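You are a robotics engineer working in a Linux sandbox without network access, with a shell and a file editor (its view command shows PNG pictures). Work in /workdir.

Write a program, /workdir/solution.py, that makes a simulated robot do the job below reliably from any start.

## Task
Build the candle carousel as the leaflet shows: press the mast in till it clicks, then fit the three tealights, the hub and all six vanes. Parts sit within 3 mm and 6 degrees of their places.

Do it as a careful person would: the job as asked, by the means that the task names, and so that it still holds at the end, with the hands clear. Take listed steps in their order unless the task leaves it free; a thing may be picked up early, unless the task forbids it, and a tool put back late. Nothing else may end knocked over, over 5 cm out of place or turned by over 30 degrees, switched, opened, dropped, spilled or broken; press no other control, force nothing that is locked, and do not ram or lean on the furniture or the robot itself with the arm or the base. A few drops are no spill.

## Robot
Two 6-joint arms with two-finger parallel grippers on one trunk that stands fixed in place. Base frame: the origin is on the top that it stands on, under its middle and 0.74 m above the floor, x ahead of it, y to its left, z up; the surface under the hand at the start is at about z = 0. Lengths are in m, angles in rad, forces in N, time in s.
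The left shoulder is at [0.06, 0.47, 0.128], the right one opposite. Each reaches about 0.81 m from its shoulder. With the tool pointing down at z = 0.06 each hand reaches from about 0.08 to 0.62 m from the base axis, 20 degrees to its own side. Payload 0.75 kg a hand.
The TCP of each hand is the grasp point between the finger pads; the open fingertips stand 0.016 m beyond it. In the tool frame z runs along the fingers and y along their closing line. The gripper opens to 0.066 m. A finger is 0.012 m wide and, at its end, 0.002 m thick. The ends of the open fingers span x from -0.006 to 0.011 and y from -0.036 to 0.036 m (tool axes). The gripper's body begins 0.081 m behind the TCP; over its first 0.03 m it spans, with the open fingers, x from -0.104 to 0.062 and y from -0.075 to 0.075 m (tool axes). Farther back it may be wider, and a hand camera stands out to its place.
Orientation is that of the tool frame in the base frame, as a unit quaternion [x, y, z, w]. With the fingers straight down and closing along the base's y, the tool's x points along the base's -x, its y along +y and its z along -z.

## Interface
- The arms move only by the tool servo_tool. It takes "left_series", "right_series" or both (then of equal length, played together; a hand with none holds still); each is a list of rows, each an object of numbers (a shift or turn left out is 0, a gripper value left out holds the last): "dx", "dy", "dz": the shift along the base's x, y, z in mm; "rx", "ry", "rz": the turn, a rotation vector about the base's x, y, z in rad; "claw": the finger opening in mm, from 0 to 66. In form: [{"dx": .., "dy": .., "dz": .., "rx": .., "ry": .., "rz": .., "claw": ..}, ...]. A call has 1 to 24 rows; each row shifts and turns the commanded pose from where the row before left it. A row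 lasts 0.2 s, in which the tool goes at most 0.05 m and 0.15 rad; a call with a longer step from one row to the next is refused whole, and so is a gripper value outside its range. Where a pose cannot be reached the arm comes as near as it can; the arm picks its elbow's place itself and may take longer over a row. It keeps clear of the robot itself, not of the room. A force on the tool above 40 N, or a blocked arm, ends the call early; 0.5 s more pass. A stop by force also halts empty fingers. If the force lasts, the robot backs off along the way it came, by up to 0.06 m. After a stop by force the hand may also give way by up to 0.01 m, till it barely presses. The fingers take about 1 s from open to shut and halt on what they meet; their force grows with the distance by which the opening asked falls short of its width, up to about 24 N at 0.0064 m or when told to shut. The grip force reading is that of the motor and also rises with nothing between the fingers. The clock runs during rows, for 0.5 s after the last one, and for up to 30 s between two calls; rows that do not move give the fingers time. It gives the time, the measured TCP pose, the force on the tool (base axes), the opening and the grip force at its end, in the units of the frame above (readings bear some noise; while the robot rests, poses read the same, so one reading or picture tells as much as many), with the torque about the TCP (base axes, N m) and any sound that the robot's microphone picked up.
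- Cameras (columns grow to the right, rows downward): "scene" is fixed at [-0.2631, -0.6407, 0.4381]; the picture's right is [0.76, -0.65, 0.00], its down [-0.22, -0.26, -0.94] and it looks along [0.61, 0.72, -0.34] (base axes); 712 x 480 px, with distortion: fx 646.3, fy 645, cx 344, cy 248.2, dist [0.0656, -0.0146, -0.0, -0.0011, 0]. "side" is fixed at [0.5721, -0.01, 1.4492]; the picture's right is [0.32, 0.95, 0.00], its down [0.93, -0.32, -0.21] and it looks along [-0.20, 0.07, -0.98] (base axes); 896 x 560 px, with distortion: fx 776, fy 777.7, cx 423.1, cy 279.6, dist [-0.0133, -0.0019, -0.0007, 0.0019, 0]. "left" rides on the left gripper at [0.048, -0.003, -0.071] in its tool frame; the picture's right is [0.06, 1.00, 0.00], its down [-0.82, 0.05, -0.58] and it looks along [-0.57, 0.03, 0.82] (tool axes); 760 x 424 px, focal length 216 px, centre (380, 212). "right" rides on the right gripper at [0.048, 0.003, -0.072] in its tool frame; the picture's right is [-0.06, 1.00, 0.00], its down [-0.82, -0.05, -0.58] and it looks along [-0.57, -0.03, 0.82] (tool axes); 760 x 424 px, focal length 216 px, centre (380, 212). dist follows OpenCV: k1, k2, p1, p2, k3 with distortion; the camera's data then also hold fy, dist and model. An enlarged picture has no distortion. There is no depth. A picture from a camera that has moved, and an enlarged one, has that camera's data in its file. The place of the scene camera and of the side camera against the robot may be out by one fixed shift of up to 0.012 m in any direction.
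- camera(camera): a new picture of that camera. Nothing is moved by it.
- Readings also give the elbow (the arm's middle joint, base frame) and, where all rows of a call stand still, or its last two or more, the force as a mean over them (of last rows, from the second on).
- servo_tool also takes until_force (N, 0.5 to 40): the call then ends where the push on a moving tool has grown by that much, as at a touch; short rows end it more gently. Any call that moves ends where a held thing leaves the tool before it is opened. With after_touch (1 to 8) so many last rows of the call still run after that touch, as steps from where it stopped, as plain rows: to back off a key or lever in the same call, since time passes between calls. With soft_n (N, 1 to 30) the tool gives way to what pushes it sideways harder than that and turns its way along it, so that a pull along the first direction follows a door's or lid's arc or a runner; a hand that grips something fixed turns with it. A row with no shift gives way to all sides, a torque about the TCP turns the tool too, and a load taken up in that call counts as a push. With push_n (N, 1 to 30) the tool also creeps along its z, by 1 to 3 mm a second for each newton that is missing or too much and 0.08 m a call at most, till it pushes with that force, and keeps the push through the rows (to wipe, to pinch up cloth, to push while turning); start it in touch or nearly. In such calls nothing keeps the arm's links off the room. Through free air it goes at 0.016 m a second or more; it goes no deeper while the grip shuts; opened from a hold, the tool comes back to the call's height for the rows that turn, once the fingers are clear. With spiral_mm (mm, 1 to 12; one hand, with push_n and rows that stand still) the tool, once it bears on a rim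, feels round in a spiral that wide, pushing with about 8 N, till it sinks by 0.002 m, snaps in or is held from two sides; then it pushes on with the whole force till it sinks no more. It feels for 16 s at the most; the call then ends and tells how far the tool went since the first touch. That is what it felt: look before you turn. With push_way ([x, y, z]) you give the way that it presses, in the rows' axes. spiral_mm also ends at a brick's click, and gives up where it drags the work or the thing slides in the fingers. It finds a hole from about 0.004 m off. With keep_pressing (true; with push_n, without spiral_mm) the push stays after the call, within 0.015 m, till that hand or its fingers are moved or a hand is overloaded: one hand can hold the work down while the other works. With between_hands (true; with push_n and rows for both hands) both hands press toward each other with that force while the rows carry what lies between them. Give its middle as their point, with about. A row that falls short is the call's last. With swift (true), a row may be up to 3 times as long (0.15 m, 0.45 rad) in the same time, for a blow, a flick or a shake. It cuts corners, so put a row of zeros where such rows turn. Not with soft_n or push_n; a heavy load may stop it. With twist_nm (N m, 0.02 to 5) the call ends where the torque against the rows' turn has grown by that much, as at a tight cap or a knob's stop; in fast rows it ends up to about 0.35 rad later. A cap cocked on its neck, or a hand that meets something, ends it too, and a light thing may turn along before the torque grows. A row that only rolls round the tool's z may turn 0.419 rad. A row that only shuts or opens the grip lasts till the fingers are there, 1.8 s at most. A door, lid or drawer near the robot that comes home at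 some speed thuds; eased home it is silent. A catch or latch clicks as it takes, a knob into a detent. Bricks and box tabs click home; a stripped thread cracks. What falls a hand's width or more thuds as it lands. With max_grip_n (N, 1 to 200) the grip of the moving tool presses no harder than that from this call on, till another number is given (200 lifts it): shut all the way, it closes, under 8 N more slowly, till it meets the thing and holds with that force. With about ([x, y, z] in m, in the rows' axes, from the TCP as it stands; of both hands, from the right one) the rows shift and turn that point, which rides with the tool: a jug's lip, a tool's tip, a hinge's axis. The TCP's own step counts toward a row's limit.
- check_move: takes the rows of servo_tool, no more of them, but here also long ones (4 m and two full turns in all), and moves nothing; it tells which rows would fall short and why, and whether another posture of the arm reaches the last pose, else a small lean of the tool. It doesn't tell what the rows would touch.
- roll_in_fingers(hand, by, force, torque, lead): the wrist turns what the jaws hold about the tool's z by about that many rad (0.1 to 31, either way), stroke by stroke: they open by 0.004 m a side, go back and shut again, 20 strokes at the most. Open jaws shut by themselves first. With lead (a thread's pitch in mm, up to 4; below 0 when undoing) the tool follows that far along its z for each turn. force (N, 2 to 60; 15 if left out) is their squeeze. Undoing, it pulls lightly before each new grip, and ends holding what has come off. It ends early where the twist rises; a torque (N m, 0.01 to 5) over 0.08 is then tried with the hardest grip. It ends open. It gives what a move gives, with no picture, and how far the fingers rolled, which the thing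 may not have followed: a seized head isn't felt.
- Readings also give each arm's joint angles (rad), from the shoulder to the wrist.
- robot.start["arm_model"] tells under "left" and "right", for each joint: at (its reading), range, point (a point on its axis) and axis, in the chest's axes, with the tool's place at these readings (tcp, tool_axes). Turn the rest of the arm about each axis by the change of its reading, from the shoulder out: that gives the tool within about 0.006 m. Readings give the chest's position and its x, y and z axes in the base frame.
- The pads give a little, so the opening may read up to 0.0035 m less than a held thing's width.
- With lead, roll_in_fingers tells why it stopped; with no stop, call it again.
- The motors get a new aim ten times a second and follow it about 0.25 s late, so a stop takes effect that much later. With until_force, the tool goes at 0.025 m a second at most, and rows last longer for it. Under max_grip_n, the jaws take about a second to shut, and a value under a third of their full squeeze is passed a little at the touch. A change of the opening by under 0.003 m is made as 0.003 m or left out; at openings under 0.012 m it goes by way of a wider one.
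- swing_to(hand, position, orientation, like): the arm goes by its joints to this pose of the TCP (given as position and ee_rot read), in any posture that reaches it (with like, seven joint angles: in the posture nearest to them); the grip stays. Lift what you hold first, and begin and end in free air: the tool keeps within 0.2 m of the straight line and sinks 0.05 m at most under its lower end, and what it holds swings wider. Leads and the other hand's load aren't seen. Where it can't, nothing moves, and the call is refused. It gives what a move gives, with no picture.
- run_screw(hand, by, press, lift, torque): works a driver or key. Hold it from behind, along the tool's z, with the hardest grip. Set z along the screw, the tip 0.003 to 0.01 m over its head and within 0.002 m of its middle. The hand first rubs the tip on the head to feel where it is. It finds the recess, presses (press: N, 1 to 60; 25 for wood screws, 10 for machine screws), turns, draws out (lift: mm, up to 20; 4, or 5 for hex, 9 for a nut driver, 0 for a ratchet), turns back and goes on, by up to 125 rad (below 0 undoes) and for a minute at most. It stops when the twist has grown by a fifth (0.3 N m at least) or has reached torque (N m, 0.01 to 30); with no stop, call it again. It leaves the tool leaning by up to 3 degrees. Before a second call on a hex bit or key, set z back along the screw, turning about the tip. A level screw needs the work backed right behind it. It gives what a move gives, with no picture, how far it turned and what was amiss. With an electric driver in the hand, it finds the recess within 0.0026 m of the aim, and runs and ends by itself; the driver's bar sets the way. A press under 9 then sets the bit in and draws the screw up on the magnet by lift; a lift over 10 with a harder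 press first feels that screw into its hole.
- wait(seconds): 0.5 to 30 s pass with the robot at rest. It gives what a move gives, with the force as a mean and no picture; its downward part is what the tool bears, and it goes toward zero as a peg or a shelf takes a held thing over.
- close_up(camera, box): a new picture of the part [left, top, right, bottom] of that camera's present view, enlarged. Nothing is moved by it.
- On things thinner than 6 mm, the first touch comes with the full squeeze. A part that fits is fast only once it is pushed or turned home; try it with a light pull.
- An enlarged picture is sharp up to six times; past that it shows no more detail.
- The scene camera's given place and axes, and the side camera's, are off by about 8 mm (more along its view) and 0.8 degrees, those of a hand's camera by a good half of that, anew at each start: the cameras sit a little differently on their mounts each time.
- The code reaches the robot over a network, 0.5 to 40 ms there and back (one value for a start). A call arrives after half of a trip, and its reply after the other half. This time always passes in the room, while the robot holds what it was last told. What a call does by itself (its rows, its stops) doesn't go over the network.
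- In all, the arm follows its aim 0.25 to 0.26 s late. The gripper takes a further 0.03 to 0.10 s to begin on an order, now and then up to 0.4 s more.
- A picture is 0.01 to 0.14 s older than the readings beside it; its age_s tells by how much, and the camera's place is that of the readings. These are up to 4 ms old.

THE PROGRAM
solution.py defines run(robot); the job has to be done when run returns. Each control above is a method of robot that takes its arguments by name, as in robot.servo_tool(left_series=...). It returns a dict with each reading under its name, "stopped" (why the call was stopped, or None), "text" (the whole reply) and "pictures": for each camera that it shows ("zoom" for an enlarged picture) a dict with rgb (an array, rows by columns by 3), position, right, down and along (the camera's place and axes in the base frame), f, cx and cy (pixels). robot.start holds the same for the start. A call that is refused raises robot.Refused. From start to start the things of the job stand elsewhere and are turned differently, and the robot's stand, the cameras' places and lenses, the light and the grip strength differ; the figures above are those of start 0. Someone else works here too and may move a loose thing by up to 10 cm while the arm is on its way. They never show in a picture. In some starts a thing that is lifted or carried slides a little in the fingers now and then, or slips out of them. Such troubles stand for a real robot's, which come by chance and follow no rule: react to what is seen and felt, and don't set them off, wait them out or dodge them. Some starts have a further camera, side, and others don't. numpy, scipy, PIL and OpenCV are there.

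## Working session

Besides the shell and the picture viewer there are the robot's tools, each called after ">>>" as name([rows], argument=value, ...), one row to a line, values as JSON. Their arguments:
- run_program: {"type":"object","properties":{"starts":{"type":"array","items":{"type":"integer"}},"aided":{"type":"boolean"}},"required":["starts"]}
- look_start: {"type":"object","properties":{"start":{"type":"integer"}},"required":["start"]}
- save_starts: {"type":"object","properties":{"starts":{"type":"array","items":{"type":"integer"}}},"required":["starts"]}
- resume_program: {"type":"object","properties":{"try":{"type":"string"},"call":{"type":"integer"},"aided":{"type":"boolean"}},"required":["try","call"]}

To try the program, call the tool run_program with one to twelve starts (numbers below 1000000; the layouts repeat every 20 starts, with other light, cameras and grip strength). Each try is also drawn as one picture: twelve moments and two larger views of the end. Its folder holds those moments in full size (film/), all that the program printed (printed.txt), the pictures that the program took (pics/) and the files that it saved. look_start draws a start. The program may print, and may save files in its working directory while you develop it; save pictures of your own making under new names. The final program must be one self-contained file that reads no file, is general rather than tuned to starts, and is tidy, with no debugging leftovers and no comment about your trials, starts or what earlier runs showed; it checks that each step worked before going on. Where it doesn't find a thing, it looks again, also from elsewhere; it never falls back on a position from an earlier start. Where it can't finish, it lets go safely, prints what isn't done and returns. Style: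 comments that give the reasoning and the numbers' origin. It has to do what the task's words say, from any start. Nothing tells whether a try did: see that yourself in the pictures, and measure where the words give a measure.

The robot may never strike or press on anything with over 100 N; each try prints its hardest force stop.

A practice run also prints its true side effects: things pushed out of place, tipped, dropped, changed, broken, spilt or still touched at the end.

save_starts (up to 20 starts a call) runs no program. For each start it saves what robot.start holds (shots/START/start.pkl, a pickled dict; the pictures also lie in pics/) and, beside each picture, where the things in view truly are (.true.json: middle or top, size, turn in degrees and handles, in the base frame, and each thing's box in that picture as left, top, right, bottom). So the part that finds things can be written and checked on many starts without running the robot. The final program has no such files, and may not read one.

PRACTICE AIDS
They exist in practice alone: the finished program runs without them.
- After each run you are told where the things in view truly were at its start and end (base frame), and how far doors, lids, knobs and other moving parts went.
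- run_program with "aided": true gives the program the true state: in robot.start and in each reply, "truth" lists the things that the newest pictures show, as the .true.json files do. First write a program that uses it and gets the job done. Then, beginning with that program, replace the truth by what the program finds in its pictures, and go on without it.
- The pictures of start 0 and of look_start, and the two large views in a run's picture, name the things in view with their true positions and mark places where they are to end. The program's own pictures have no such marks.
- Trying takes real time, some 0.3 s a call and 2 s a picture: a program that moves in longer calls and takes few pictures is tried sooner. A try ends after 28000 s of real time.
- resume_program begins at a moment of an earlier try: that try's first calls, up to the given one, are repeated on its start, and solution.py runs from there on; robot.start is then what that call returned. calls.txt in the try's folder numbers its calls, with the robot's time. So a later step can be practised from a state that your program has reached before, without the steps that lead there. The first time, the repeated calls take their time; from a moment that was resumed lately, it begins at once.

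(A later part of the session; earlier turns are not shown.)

View /workdir/runs/025_start49/film.png

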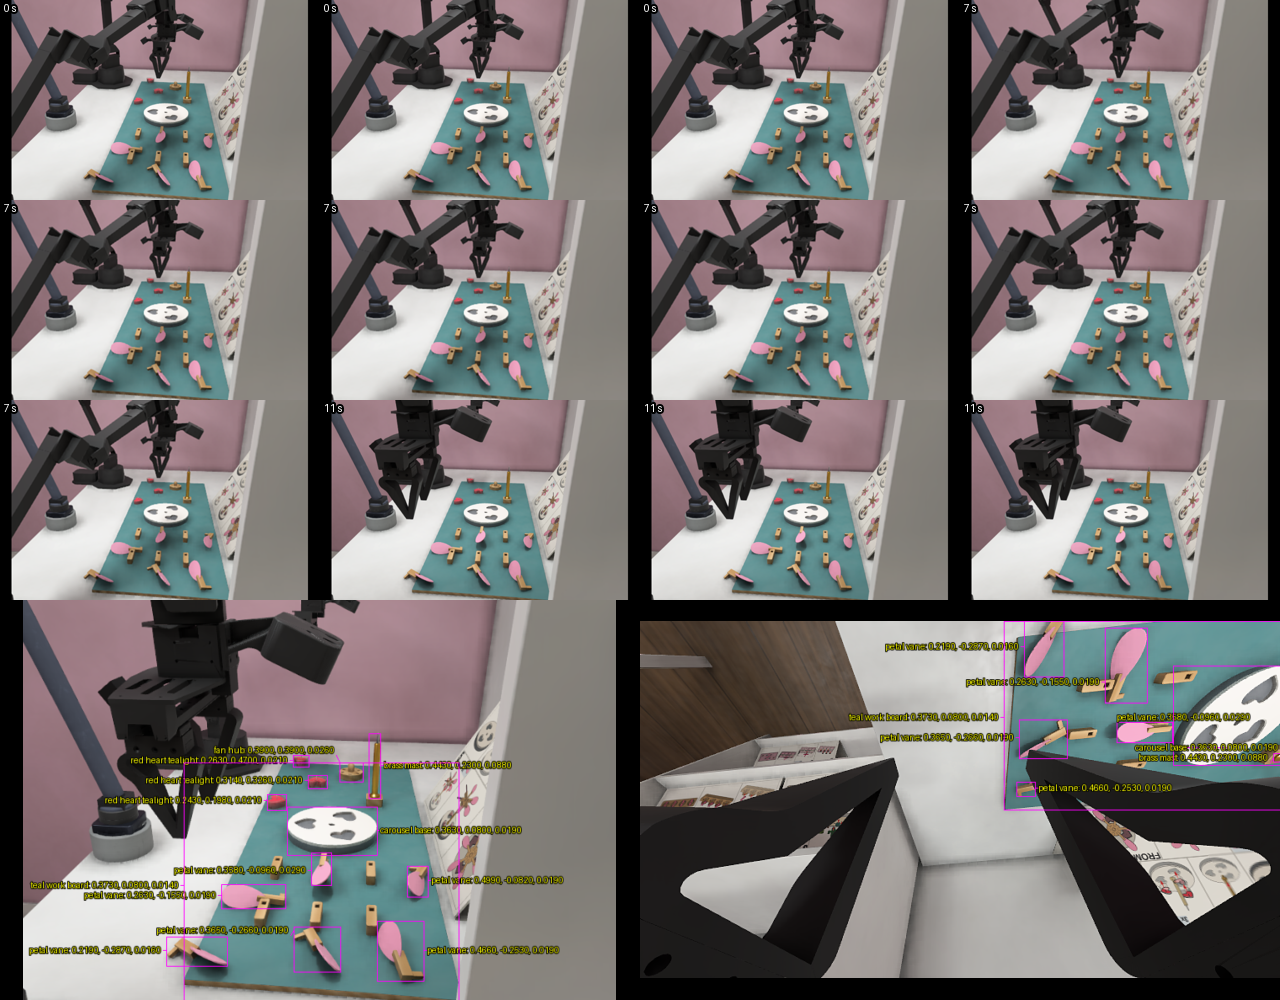

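```bash
cd /workdir; wc -l src/*; ls runs | tail -30
```

```text
   300 src/a_geom.py
   125 src/b_models.py
   269 src/c_vision.py
   114 src/d_kinematics.py
   223 src/e_arm.py
   220 src/f_scene.py
   233 src/g_finding.py
   223 src/h_cell.py
   364 src/i_grasps.py
   351 src/j_hands.py
   324 src/k_job.py
  2746 total
021_start34
021_start37
022_start25
022_start30
022_start34
022_start37
023_start25
023_start30
023_start34
023_start37
024_start40
024_start41
024_start42
024_start43
024_start44
024_start45
024_start46
024_start47
025_start48
025_start49
025_start50
025_start51
025_start52
025_start53
025_start54
025_start55
025_start56
025_start57
025_start58
025_start59
```

```bash
cd /workdir; cat src/a_geom.py src/d_kinematics.py src/e_arm.py
```

```text
import collections
import contextlib
import copy
import functools
import itertools
import math

import cv2
import numpy as np
from scipy.spatial import ConvexHull, cKDTree
from scipy.spatial.transform import Rotation

cv2.setNumThreads(1)
MM = 1e-3
DEG = math.pi / 180
X, Y, Z = np.eye(3)


# --------------------------------------------------------------------------
# Rigid motions (4x4 matrices; a_b maps coordinates of frame b into frame a)
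# --------------------------------------------------------------------------

def rot(vector):
    return cv2.Rodrigues(np.asarray(vector, float))[0]


def rot_vector(R):
    axis = np.array([R[2, 1] - R[1, 2], R[0, 2] - R[2, 0], R[1, 0] - R[0, 1]]) / 2
    sine, cosine = np.linalg.norm(axis), (np.trace(R) - 1) / 2
    if cosine < -0.999:
        return cv2.Rodrigues(np.ascontiguousarray(R))[0].ravel()
    return axis * (math.atan2(sine, cosine) / sine) if sine > 1e-9 else axis


def frame(R=None, p=(0, 0, 0)):
    M = np.eye(4)
    if R is not None:
        M[:3, :3] = R
    M[:3, 3] = p
    return M


def shift(x=0.0, y=0.0, z=0.0):
    return frame(None, (x, y, z))


def turn(axis, angle):
    return frame(rot(np.asarray(axis) * angle))


def inverse(M):
    return frame(M[:3, :3].T, -M[:3, :3].T @ M[:3, 3])


def apply(M, points):
    return np.asarray(points) @ M[:3, :3].T + M[:3, 3]


def unit(v):
    return v / np.maximum(np.linalg.norm(v, axis=-1, keepdims=True), 1e-12)


def difference(A, B):
    """Shift and rotation vector, both in world axes, that take pose A to pose B."""
    return np.r_[B[:3, 3] - A[:3, 3], rot_vector(B[:3, :3] @ A[:3, :3].T)]


def moved(M, step):
    """The inverse of difference(): M shifted, and turned about its own origin."""
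    return frame(rot(step[3:]) @ M[:3, :3], M[:3, 3] + step[:3])


def apart(A, B):
    d = difference(A, B)
    return np.linalg.norm(d[:3]), np.linalg.norm(d[3:])


def swing(a, b):
    """The smallest rotation that takes direction a to direction b."""
    axis = np.cross(a, b)
    if np.linalg.norm(axis) < 1e-9 and np.dot(a, b) < 0:
        return rot(math.pi * unit(np.cross(a, [0.36, 0.48, 0.8])))
    return rot(unit(axis) * math.atan2(np.linalg.norm(axis), np.dot(a, b)))


def tilt(M):
    return math.acos(np.clip(M[2, 2], -1, 1))


def yaw(M):
    return math.atan2(M[1, 0], M[0, 0])


def wrapped(angle):
    return (angle + math.pi) % (2 * math.pi) - math.pi


def level(M):
    return frame(swing(M[:3, 2], Z) @ M[:3, :3], M[:3, 3])


def orthonormal(M):
    u, _, vt = np.linalg.svd(M[:3, :3])
    return frame(u @ vt, M[:3, 3])


def heading(degrees):
    return rot(degrees * DEG * Z) @ X


def stack_dot(a, b):
    return np.einsum("...i,...i->...", a, b)


# --------------------------------------------------------------------------
# Shapes: unions of convex solids. One model serves to fit pictures, to work
# out what hides what, and to check clearances.
# --------------------------------------------------------------------------

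class Solid:
    """The convex hull of some points (in mm), with its face planes and edges; see-through without a colour."""

    def __init__(self, points, colour=None, outline=True):
        points = np.asarray(points, float) * MM
        hull = ConvexHull(points)
        self.colour = colour
        self.corners = points[hull.vertices]
        _, first = np.unique(np.round(hull.equations * [1, 1, 1, 100], 4) + 0.0, axis=0, return_index=True)
        self.normals, self.offsets = hull.equations[first, :3], hull.equations[first, 3]
        self.centre = (self.corners.min(0) + self.corners.max(0)) / 2
        self.radius = np.linalg.norm(self.corners - self.centre, axis=1).max()
        self.triangles = points[hull.simplices]
        self.triangle_normals = hull.equations[:, :3]
        self.edges = []
        for face, others in enumerate(hull.neighbors if outline else ()):
            for k, other in enumerate(others):
                n1, n2 = hull.equations[face, :3], hull.equations[other, :3]
                if other > face and n1 @ n2 < 0.9995:
                    a, b = points[np.delete(hull.simplices[face], k)]
                    # Only folds sharper than 60 degrees show reliably as a step in shade.
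                    self.edges.append((a, b, n1, n2, n1 @ n2 < 0.5, colour, None))


def ring(radius, sides=32):
    angles = np.arange(sides) * 2 * math.pi / sides
    return radius * np.c_[np.cos(angles), np.sin(angles)]


def rectangle(x0, x1, y0, y1):
    return np.array([[x0, y0], [x1, y0], [x1, y1], [x0, y1]], float)


def rounded(x0, x1, y0, y1, radius):
    arc = ring(radius, 12)[:4]
    centres = rectangle(x0 + radius, x1 - radius, y0 + radius, y1 - radius)
    return np.vstack([turned(arc, (k + 2) * math.pi / 2) + centre for k, centre in enumerate(centres)])


def at_height(outline, z):
    return np.c_[outline, np.full(len(outline), float(z))]


def prism(outline, z0, z1):
    return np.vstack([at_height(outline, z0), at_height(outline, z1)])


def chamfered(outline, z0, z1, chamfer):
    """A prism from z0 to z1 whose edges at z1 are broken."""
    return np.vstack([prism(outline, z0, z1 - math.copysign(chamfer, z1 - z0)), at_height(grown(outline, -chamfer), z1)])


def box(x0, x1, y0, y1, z0, z1):
    return prism(rectangle(x0, x1, y0, y1), z0, z1)


def lathe(profile, sides=32):
    return np.vstack([at_height(ring(r, sides), z) for r, z in profile])


def turned(outline, angle):
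    c, s = math.cos(angle), math.sin(angle)
    return np.asarray(outline) @ np.array([[c, s], [-s, c]])


def grown(outline, by):
    """A counter-clockwise outline with every side moved outward."""
    along = unit(np.roll(outline, -1, 0) - outline)
    out = np.c_[along[:, 1], -along[:, 0]]
    before = np.roll(out, 1, 0)
    return outline + by * (out + before) / np.maximum(1 + stack_dot(out, before), 0.3)[:, None]


def hole_edges(outline, top, chamfer, colour):
    """The edges of a chamfered hole in a level face (mm).

    The chamfer is lit like the face, so what shows is its lower edge, or its
    upper edge where the chamfer itself is turned away from the camera.
    """
    lower = at_height(outline, top - chamfer) * MM
    upper = at_height(grown(outline, chamfer), top) * MM
    edges = []
    for i in range(len(outline)):
        j = (i + 1) % len(outline)
        inward = np.cross(Z, unit(lower[j] - lower[i]))
        slope = unit(inward + Z)
        edges.append((lower[i], lower[j], slope, inward, True, colour, top * MM))
        edges.append((upper[i], upper[j], Z, slope, False, colour, top * MM))
    return edges


def rim_edges(outline, z, colour):
    """The rim of a level face, for things whose sides don't show reliably (mm)."""
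    rim = at_height(outline, z) * MM
    return [(a, b, Z, unit(0.01 * np.cross(unit(b - a), Z) - Z), False, colour, None)
            for a, b in zip(np.roll(rim, 1, 0), rim)]


def wall_edges(outline, z, side, colour):
    """Edges that show only where the wall below (side 1) or above (-1) them is turned away from the camera (mm)."""
    rim = at_height(outline, z) * MM
    return [(a, b, side * Z, np.cross(unit(b - a), Z), False, colour, None) for a, b in zip(np.roll(rim, 1, 0), rim)]


class Shape:
    """A rigid thing, with points strewn along its edges and over its skin."""

    def __init__(self, solids, spacing, edges=()):
        self.solids = solids
        self.entry = np.zeros(3)    # the point that enters the thing's seat first
        self.least_share = 0.55     # of its outline, a true fit finds this much at the least
        self.fuzz = 0.15 * MM       # how well the modelled edges agree with the real ones
        self.opaque = [s for s in solids if s.colour]
        self.corners = np.vstack([s.corners for s in solids])
        self.centre = (self.corners.min(0) + self.corners.max(0)) / 2
        self.radius = np.linalg.norm(self.corners - self.centre, axis=1).max()
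        self.datum = self.centre    # the point by which its place is judged
        rows = []
        for a, b, n1, n2, fold, colour, face_z in [e for s in self.opaque for e in s.edges] + list(edges):
            count = max(1, round(np.linalg.norm(b - a) / (spacing * MM)))
            along, out = unit(b - a), unit(n1 + n2)
            for t in (np.arange(count) + 0.5) / count:
                p = a + t * (b - a)
                probe = p + 0.3 * MM * out if face_z is None else np.r_[p[:2], face_z + 0.2 * MM]
                rows.append(np.r_[p, along, n1, n2, probe, fold, colour, face_z is not None])
        rows = np.array(rows).reshape(-1, 18)
        rows = rows[self.distance(rows[:, 12:15], self.opaque) > 0]
        self.points, self.along, self.normal1, self.normal2, self.probes = (rows[:, i:i + 3] for i in range(0, 15, 3))
        self.fold, self.colour, self.in_hole = rows[:, 15] > 0, rows[:, 16].astype(int), rows[:, 17] > 0

    def distance(self, points, solids=None):
        """Signed distance of points from the shape; near corners it errs on the short side."""
        return np.min([(points @ s.normals.T + s.offsets).max(-1) for s in solids or self.solids], axis=0)

    @functools.cache
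    def skin(self, spacing, visible=False):
        """Points about `spacing` mm apart all over the surface, with their normals and colours."""
        rng = np.random.default_rng(0)
        rows = []
        solids = self.opaque if visible else self.solids
        for s in solids:
            a, b, c = s.triangles.transpose(1, 0, 2)
            area = np.linalg.norm(np.cross(b - a, c - a), axis=1) / 2
            pick = rng.choice(len(area), int(8 * area.sum() / (spacing * MM) ** 2) + 8, p=area / area.sum())
            points = np.einsum("nk,nkj->nj", rng.dirichlet((1, 1, 1), len(pick)), s.triangles[pick])
            rows.append(np.c_[points, s.triangle_normals[pick], np.full(len(pick), s.colour or 0)])
        rows = np.vstack(rows)
        rows = rows[self.distance(rows[:, :3] + 0.1 * MM * rows[:, 3:6], solids) > 0]
        cells = np.c_[np.floor(rows[:, :3] / (spacing * MM)), np.round(rows[:, 3:6] * 0.8)]
        rows = rows[np.unique(cells, axis=0, return_index=True)[1]]
        return rows[:, :3], rows[:, 3:6], rows[:, 6].astype(int)

    @functools.cache
    def outposts(self):
        """Some thirty points that span the shape."""
        points = np.vstack([self.corners, self.skin(4)[0]])
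        chosen = [np.argmax(np.linalg.norm(points - self.centre, axis=1))]
        nearest = np.inf
        for _ in range(29):
            nearest = np.minimum(nearest, np.linalg.norm(points - points[chosen[-1]], axis=1))
            chosen.append(np.argmax(nearest))
        return points[chosen]

    def hides(self, eye, points, colour=None):
        """Which points (in this shape's frame, like the eye) are hidden by it, or by its solids of one colour."""
        hidden = np.zeros(len(points), bool)
        rays = points - eye
        square = np.maximum(stack_dot(rays, rays), 1e-12)
        for s in (s for s in self.opaque if colour in (None, s.colour)):
            to_centre = s.centre - eye
            t = np.clip(rays @ to_centre / square, 0, 1)
            miss = t * t * square - 2 * t * (rays @ to_centre) + to_centre @ to_centre
            near = np.flatnonzero((miss < s.radius ** 2) & ~hidden)
            if len(near):
                slope = rays[near] @ s.normals.T
                slope[np.abs(slope) < 1e-12] = 1e-12
                t = -(s.normals @ eye + s.offsets) / slope
                enter = np.where(slope < 0, t, 0).max(1)
                leave = np.where(slope > 0, t, 1).min(1)
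                hidden[near] = np.maximum(enter, 0) < np.minimum(leave, 1)
        return hidden
# --------------------------------------------------------------------------
# The arms' geometry (reduced from robot.start["arm_model"]) and its errors
# --------------------------------------------------------------------------

SIDE = {"left": -1, "right": 1}
UPPER_ARM = np.array([0.06, 0, 0.3])
FOREARM, WRIST_TO_TCP = 0.3, 0.1997
# Waist, shoulder, elbow, forearm roll, wrist pitch, wrist roll. The waist could go on, but
# beyond 1.336 rad check_move says that the arm would meet the robot's body.
LOWEST = np.array([-1.336, -1.815, 0.035, -3.054, -1.832, -3.054])
HIGHEST = np.array([1.336, 1.221, 3.106, 3.054, 2.199, 3.054])
END_MARGIN = np.array([0.025, 0.07, 0.07, 0.07, 0.07, 0.07])    # left free for corrections
DOWN = np.diag([-1.0, 1.0, -1.0])


def about(axis, angles):
    """Stacked rotations about the y (1) or z (2) axis."""
    R = np.zeros(np.shape(angles) + (3, 3))
    i, j = (axis + 1) % 3, (axis + 2) % 3
    R[..., axis, axis] = 1
    R[..., i, i] = R[..., j, j] = np.cos(angles)
    R[..., j, i] = np.sin(angles)
    R[..., i, j] = -R[..., j, i]
    return R


def links(base, q):
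    """Poses of the upper arm, forearm, wrist link and tool, for one set of angles or a stack of them."""
    q = np.asarray(q, float)
    poses = np.zeros(q.shape[:-1] + (4, 4, 4))
    poses[..., 3, 3] = 1
    upper = about(2, q[..., 0]) @ about(1, q[..., 1])
    fore = upper @ about(1, q[..., 2]) @ about(2, q[..., 3])
    wrist = fore @ about(1, q[..., 4])
    for k, R in enumerate((upper, fore, wrist, wrist @ about(2, q[..., 5]))):
        poses[..., k, :3, :3] = R
    poses[..., 1, :3, 3] = upper @ UPPER_ARM
    poses[..., 2, :3, 3] = poses[..., 1, :3, 3] + FOREARM * fore[..., 2]
    poses[..., 3, :3, 3] = poses[..., 2, :3, 3] + WRIST_TO_TCP * wrist[..., 2]
    return base @ poses


def solve(base, poses, flip=1):
    """Joint angles (elbow up) for tool poses; NaN out of reach. `flip` is the sign of the wrist pitch."""
    poses = inverse(base) @ poses
    wrist = poses[..., :3, 3] - WRIST_TO_TCP * poses[..., :3, 2]
    upper, crank = np.linalg.norm(UPPER_ARM), math.atan2(UPPER_ARM[0], UPPER_ARM[2])
    cosine = (stack_dot(wrist, wrist) - upper ** 2 - FOREARM ** 2) / (2 * upper * FOREARM)
    bend = np.arccos(np.where(np.abs(cosine) < 1, cosine, np.nan))
    waist = np.arctan2(wrist[..., 1], wrist[..., 0])
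    lean = (np.arctan2(np.hypot(wrist[..., 0], wrist[..., 1]), wrist[..., 2])
            - np.arctan2(FOREARM * np.sin(bend), upper + FOREARM * cosine))
    W = np.swapaxes(about(2, waist) @ about(1, lean + bend), -1, -2) @ poses[..., :3, :3]
    return np.stack([waist, lean - crank, bend + crank, np.arctan2(flip * W[..., 1, 2], flip * W[..., 0, 2]),
                     flip * np.arccos(np.clip(W[..., 2, 2], -1, 1)),
                     np.arctan2(flip * W[..., 2, 1], -flip * W[..., 2, 0])], axis=-1)


class Calibration:
    """Where an arm truly is when its motors read given angles.

    The readings are off by degrees, but steadily so: a displaced shoulder, an
    offset in each joint and a displaced camera explain them to about half a
    millimetre. These 18 numbers are fitted to camera poses measured against
    the board, and to the fingers as their own camera sees them.
    """

    # Joint offsets; the shoulder's place and turn (wide where they also take up the first guess
    # at the board's place); the camera's place and turn on the hand.
    SPREAD = np.r_[0.01, 0.02, 0.02, 0.05, 0.05, 0.05, 0.02, 0.02, 0.008, 0.01, 0.01, 0.05, [0.003] * 3, [0.02] * 3]

    def __init__(self, base, mount):
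        self.nominal_base, self.nominal_mount = base, mount
        self.sightings = []     # (angles as read, camera pose, information)
        self.finger_sighting = None
        self.spread = np.diag(self.SPREAD ** 2)
        self.adopt(np.zeros(18))

    def adopt(self, errors):
        self.errors, self.offsets = errors, errors[:6]
        self.base, self.mount = moved(self.nominal_base, errors[6:12]), moved(self.nominal_mount, errors[12:])

    def tool(self, read_angles):
        return links(self.base, read_angles + self.offsets)[..., 3, :, :]

    def misfits(self, errors):
        self.adopt(errors)
        cameras = self.tool(np.array([s[0] for s in self.sightings]).reshape(-1, 6)) @ self.mount
        rows = [difference(s[1], camera) for s, camera in zip(self.sightings, cameras)]
        if self.finger_sighting:
            rows.append(difference(self.finger_sighting[0], self.mount))
        return np.array(rows)

    def refit(self):
        """Least squares in which a sighting counts the less, the worse it agrees with the others."""
        floor = np.diag([0.35 * MM] * 3 + [0.06 * DEG] * 3) ** 2
        spreads = [np.linalg.inv(s[2] + np.eye(6)) + floor for s in self.sightings]
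        if self.finger_sighting:
            spreads.append(np.linalg.inv(self.finger_sighting[1] + np.eye(6)) + floor / 4)
        information, errors = np.linalg.inv(spreads), self.errors
        for _ in range(2):
            misfit = self.misfits(errors)
            slope = np.stack([(self.misfits(errors + 1e-5 * e) - misfit) / 1e-5 for e in np.eye(18)], axis=-1)
            weights, weighted = np.ones(len(misfit)), information @ slope
            for _ in range(15):
                normal = np.einsum("n,nij,nik->jk", weights, slope, weighted) + np.diag(self.SPREAD ** -2)
                pull = np.einsum("n,nij,ni->j", weights, weighted, misfit) + errors / self.SPREAD ** 2
                step = -np.linalg.solve(normal, pull)
                left = misfit + slope @ step
                self.disagreement = np.einsum("ni,nij,nj->n", left, information, left) / 6
                weights = 1 / (1 + self.disagreement / 3)
            errors = errors + step
        self.spread = np.linalg.inv(normal)
        self.adopt(errors)
# --------------------------------------------------------------------------
# Moving an arm exactly, although its joints are soft and stick
# --------------------------------------------------------------------------

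class Trouble(Exception):
    """A step did not work out; the caller looks again and tries anew."""


ROW_SHIFT, ROW_TURN, ROWS_A_CALL = 0.045, 0.14, 24     # just under servo_tool's limits


def pose_from_reading(position, quaternion):
    q = unit(np.array(quaternion, float))
    return frame(rot(2 * math.atan2(np.linalg.norm(q[:3]), q[3]) * unit(q[:3])), position)


def camera_pose(picture):
    return orthonormal(frame(np.c_[picture["right"], picture["down"], picture["along"]], picture["position"]))


def joint_axes(base, q):
    """Directions of the six joint axes, a point on each, and the link poses."""
    upper, fore, wrist, tool = poses = links(base, q)
    axes = np.array([base[:3, 2], upper[:3, 1], upper[:3, 1], fore[:3, 2], wrist[:3, 1], tool[:3, 2]])
    return axes, poses[[0, 0, 1, 2, 2, 2], :3, 3], poses


def gravity_torques(q):
    """Rough torques of the links' weight (N m); the masses are guesses that only scale the sag."""
    axes, points, poses = joint_axes(np.eye(4), q)
    torques = np.zeros(6)
    for joints, mass, at in ((2, 0.8, 0.66 * points[2]), (3, 0.7, (points[2] + points[3]) / 2),
                             (6, 0.9, apply(poses[3], [-0.01, 0, -0.11]))):
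        torques[:joints] += 9.81 * mass * stack_dot(np.cross(Z, at - points), axes)[:joints]
    return torques


class Lag:
    """How far each joint stays behind its command: a sag, plus a dead band on the side it came from.

    Both are followed by a small Kalman filter per joint; the starting values
    were measured with slow steps to and fro.
    """

    SAG = np.array([0, -2.8, -2.5, -12, -8, -8]) * 1e-3      # rad per N m

    def __init__(self):
        self.state = np.c_[np.zeros(6), np.array([2, 10.5, 7, 2.5, 3, 2]) * 1e-3]
        self.spread = np.array([np.diag([0.004 ** 2, 0.001 ** 2])] * 6)

    @property
    def band(self):
        return self.state[:, 1]

    def sag(self, q):
        return self.SAG * gravity_torques(q) + self.state[:, 0]

    def learn(self, q, lag, direction, distance):
        """`direction` is +-1 for joints that have just slid slowly, else 0."""
        self.spread[:, 0, 0] += 0.0003 ** 2 + (0.003 * min(distance, 1.0)) ** 2
        surprise = lag - self.sag(q) - direction * self.band
        for j in range(6):
            if direction[j]:
                h = np.array([1, direction[j]])
                gain = self.spread[j] @ h / (h @ self.spread[j] @ h + 0.002 ** 2)
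                self.state[j] += gain * surprise[j]
                self.spread[j] -= np.outer(gain, h @ self.spread[j])
            else:
                self.state[j, 0] += surprise[j] - np.clip(surprise[j], -self.band[j] - 0.004, self.band[j] + 0.004)
        self.state[:, 1] = np.clip(self.band, 0.001, 0.025)


class Arm:
    """One arm. `q` and `pose` are true (calibrated) values; `command` is in the motors' own terms."""

    def __init__(self, robot, side):
        self.robot, self.side = robot, side
        start = robot.start
        self.shoulder = frame(np.array(start["chest axes"]).T, start["chest position"]) @ shift(0.06, -0.47 * SIDE[side])
        self.shoulder = orthonormal(self.shoulder)
        self.other = None
        self.held = self.grip = None    # the thing in the fingers, and its pose in the tool frame
        self.grasp = None
        self.snapped = False            # whether a catch has been heard
        self.casts = []
        self.lag = Lag()
        self.note(start)
        self.calibration = Calibration(self.shoulder, inverse(self.read_pose) @ camera_pose(start["pictures"][side]))
        self.command = None

    def note(self, reply):
        self.reply = reply
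        self.read_pose = pose_from_reading(reply[self.side + "_position"], reply[self.side + "_ee_rot"])
        self.opening = reply[self.side + "_opening"]
        s = SIDE[self.side]
        coarse = np.array(reply[self.side + "_joint angles"])[[0, 1, 3, 4, 5, 6]] * [s, 1, 1, s, 1, s]
        # The pose reads finer than the joints, but near a straight wrist it doesn't tell the two rolls apart.
        fine = solve(self.shoulder, self.read_pose, np.sign(coarse[4]) or 1)
        self.read_angles = fine if np.all(np.abs(fine - coarse) < 0.03) else coarse

    @property
    def q(self):
        return self.read_angles + self.calibration.offsets

    @property
    def pose(self):
        return self.calibration.tool(self.read_angles)

    def tool(self, q):
        return links(self.calibration.base, q)[..., 3, :, :]

    def angles(self, poses, flip=None):
        """True joint angles for true tool poses; NaN where out of reach or too near a joint's end."""
        q = solve(self.calibration.base, poses, flip or np.sign(self.q[4]) or 1)
        read = q - self.calibration.offsets
        usable = np.all((read > LOWEST + END_MARGIN) & (read < HIGHEST - END_MARGIN), axis=-1)
        # A nearly straight elbow or wrist turns small corrections into wide swings.
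        usable &= (read[..., 2] > 0.48) & (np.abs(read[..., 4]) > 0.25)
        return np.where(usable[..., None], q, np.nan)

    def call(self, method, **arguments):
        try:
            reply = method(**arguments)
        except self.robot.Refused as refusal:
            raise Trouble("the robot refused a move: %s" % refusal) from None
        self.snapped |= "heard: snap" in reply["text"]
        for arm in (self, self.other):
            arm.note(reply)
            if arm.held:
                arm.held.pose = arm.pose @ arm.grip
        return reply

    def anchor(self):
        """Make the command known exactly: rows are relative to it, but no reading tells it."""
        self.command = self.read_angles + self.lag.sag(self.q)
        pose = links(self.shoulder, self.command)[3]
        half = rot_vector(pose[:3, :3]) / 2
        quaternion = np.r_[math.sin(np.linalg.norm(half)) * unit(half), math.cos(np.linalg.norm(half))]
        self.call(self.robot.swing_to, hand=self.side, position=pose[:3, 3].tolist(), orientation=quaternion.tolist(),
                  like=list(self.reply[self.side + "_joint angles"]))

    def send(self, commands, opening=None):
        """One row for each set of commanded angles."""
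        poses = links(self.shoulder, np.vstack([self.command, commands]))[:, 3]
        rows = []
        for a, b in zip(poses, poses[1:]):
            step = difference(a, b)
            count = 1 + int(max(np.linalg.norm(step[:3]) / 0.0495, np.linalg.norm(step[3:]) / 0.149))
            values = (step * [1e3, 1e3, 1e3, 1, 1, 1] / count).tolist()
            rows += [dict(zip(("dx", "dy", "dz", "rx", "ry", "rz"), values)) for _ in range(count)]
        if opening is not None:
            rows[0]["claw"] = min(66.0, max(0.0, opening / MM))
        for first in range(0, len(rows), ROWS_A_CALL):
            series = {self.side + "_series": rows[first:first + ROWS_A_CALL]}
            reply = self.call(self.robot.servo_tool, **series)
            if reply["stopped"] or "as far as the arm can" in reply["text"]:
                log("cut short", reply["text"][:600], reply["stopped"])
                self.anchor()
                raise Trouble("a move was cut short: %s" % (reply["stopped"] or "out of reach"))
        self.command = commands[-1]

    def rows_between(self, a, b, speed):
        """Angles from a to b, evenly spaced so that no row is too long."""
        poses = self.tool(np.linspace(a, b, 13))
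        steps = np.array([apart(p, n) for p, n in zip(poses, poses[1:])])
        count = max(12 * (steps / [ROW_SHIFT, ROW_TURN]).max() / speed, np.abs(b - a).max() / 0.3)
        return np.linspace(a, b, max(1, math.ceil(count)) + 1)[1:]

    def follow(self, path, opening=None, rest=1):
        """Go through closely spaced true angles, leading each joint by its lag; then rest for some rows."""
        before, command = self.q, self.command
        direction, commands = np.zeros(6), []
        for q, move in zip(path, np.diff(np.vstack([before, path]), axis=0)):
            direction = np.where(np.abs(move) > 1e-4, np.sign(move), direction)
            lead = self.lag.sag(q) + direction * self.lag.band
            command = np.where(direction != 0, q - self.calibration.offsets + lead, command)
            commands.append(command)
        self.send(np.array(commands + [command] * rest), opening)
        gone = self.q - before
        self.lag.learn(self.q, command - self.read_angles, direction * (np.abs(gone) > 0.002), np.linalg.norm(gone))

    def line(self, goal, step):
        """True angles along a straight line of the tool, `step` (m) apart."""
        start = self.pose
        d = difference(start, goal)
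        count = math.ceil(max(np.linalg.norm(d[:3]) / step, np.linalg.norm(d[3:]) / min(8 * step, 0.11), 1))
        poses = np.array([moved(start, d * k / count) for k in range(1, count + 1)])
        path = solve(self.calibration.base, poses, np.sign(self.q[4]) or 1)
        read = path - self.calibration.offsets
        if not (np.all((read > LOWEST + END_MARGIN / 3) & (read < HIGHEST - END_MARGIN / 3))
                and np.abs(np.diff(np.vstack([self.q, path]), axis=0)).max() < 0.5):
            raise Trouble("a short straight move is out of reach")
        return path

    def spare_big_joints(self, path, point):
        """Leave out joint moves that are too small to be made, and let the wrist make up for them.

        A joint slips by 3 to 5 mrad at the least. At the waist that is 2 mm,
        at the wrist under 1 mm, for a lean that doesn't matter.
        """
        now = self.q
        stay = np.abs(path - now).max(0) < [0.006, 0.004, 0.004, 0, 0, 0.008]
        path = np.where(stay, now, path), path[-1]
        goal, (axes, points, poses) = self.tool(path[1]), joint_axes(self.calibration.base, path[0][-1])
        at = apply(poses[3], point)
        weights = 1 / np.array([0.3 * MM, 0.3 * MM, 1 * MM, 0.015, 0.015, 0.015])
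        slope = np.c_[np.cross(axes, at - points), axes].T * weights[:, None] * ~stay
        miss = np.r_[apply(goal, point) - at, difference(poses[3], goal)[3:]] * weights
        change = np.linalg.solve(slope.T @ slope + np.eye(6) / 0.03 ** 2, slope.T @ miss)
        path = path[0] + np.linspace(0, 1, len(path[0]) + 1)[1:, None] * change
        return np.where(np.abs(path - now).max(0) < 0.0015, now, path)

    def go(self, goal, step=0.012, within=None, point=TIP, **options):
        """Move straight to a pose; with `within` (m), correct till `point` of the tool is that near."""
        self.follow(self.spare_big_joints(self.line(goal, step), point), **options)
        for _ in range(4 if within else 0):
            if self.miss(goal, point) < within:
                break
            self.follow(self.spare_big_joints(self.line(goal, step), point))

    def miss(self, goal, point=TIP):
        """How far a point of the tool is from where it should be; height counts half."""
        return np.linalg.norm((apply(self.pose, point) - apply(goal, point)) * [1, 1, 0.5])
```

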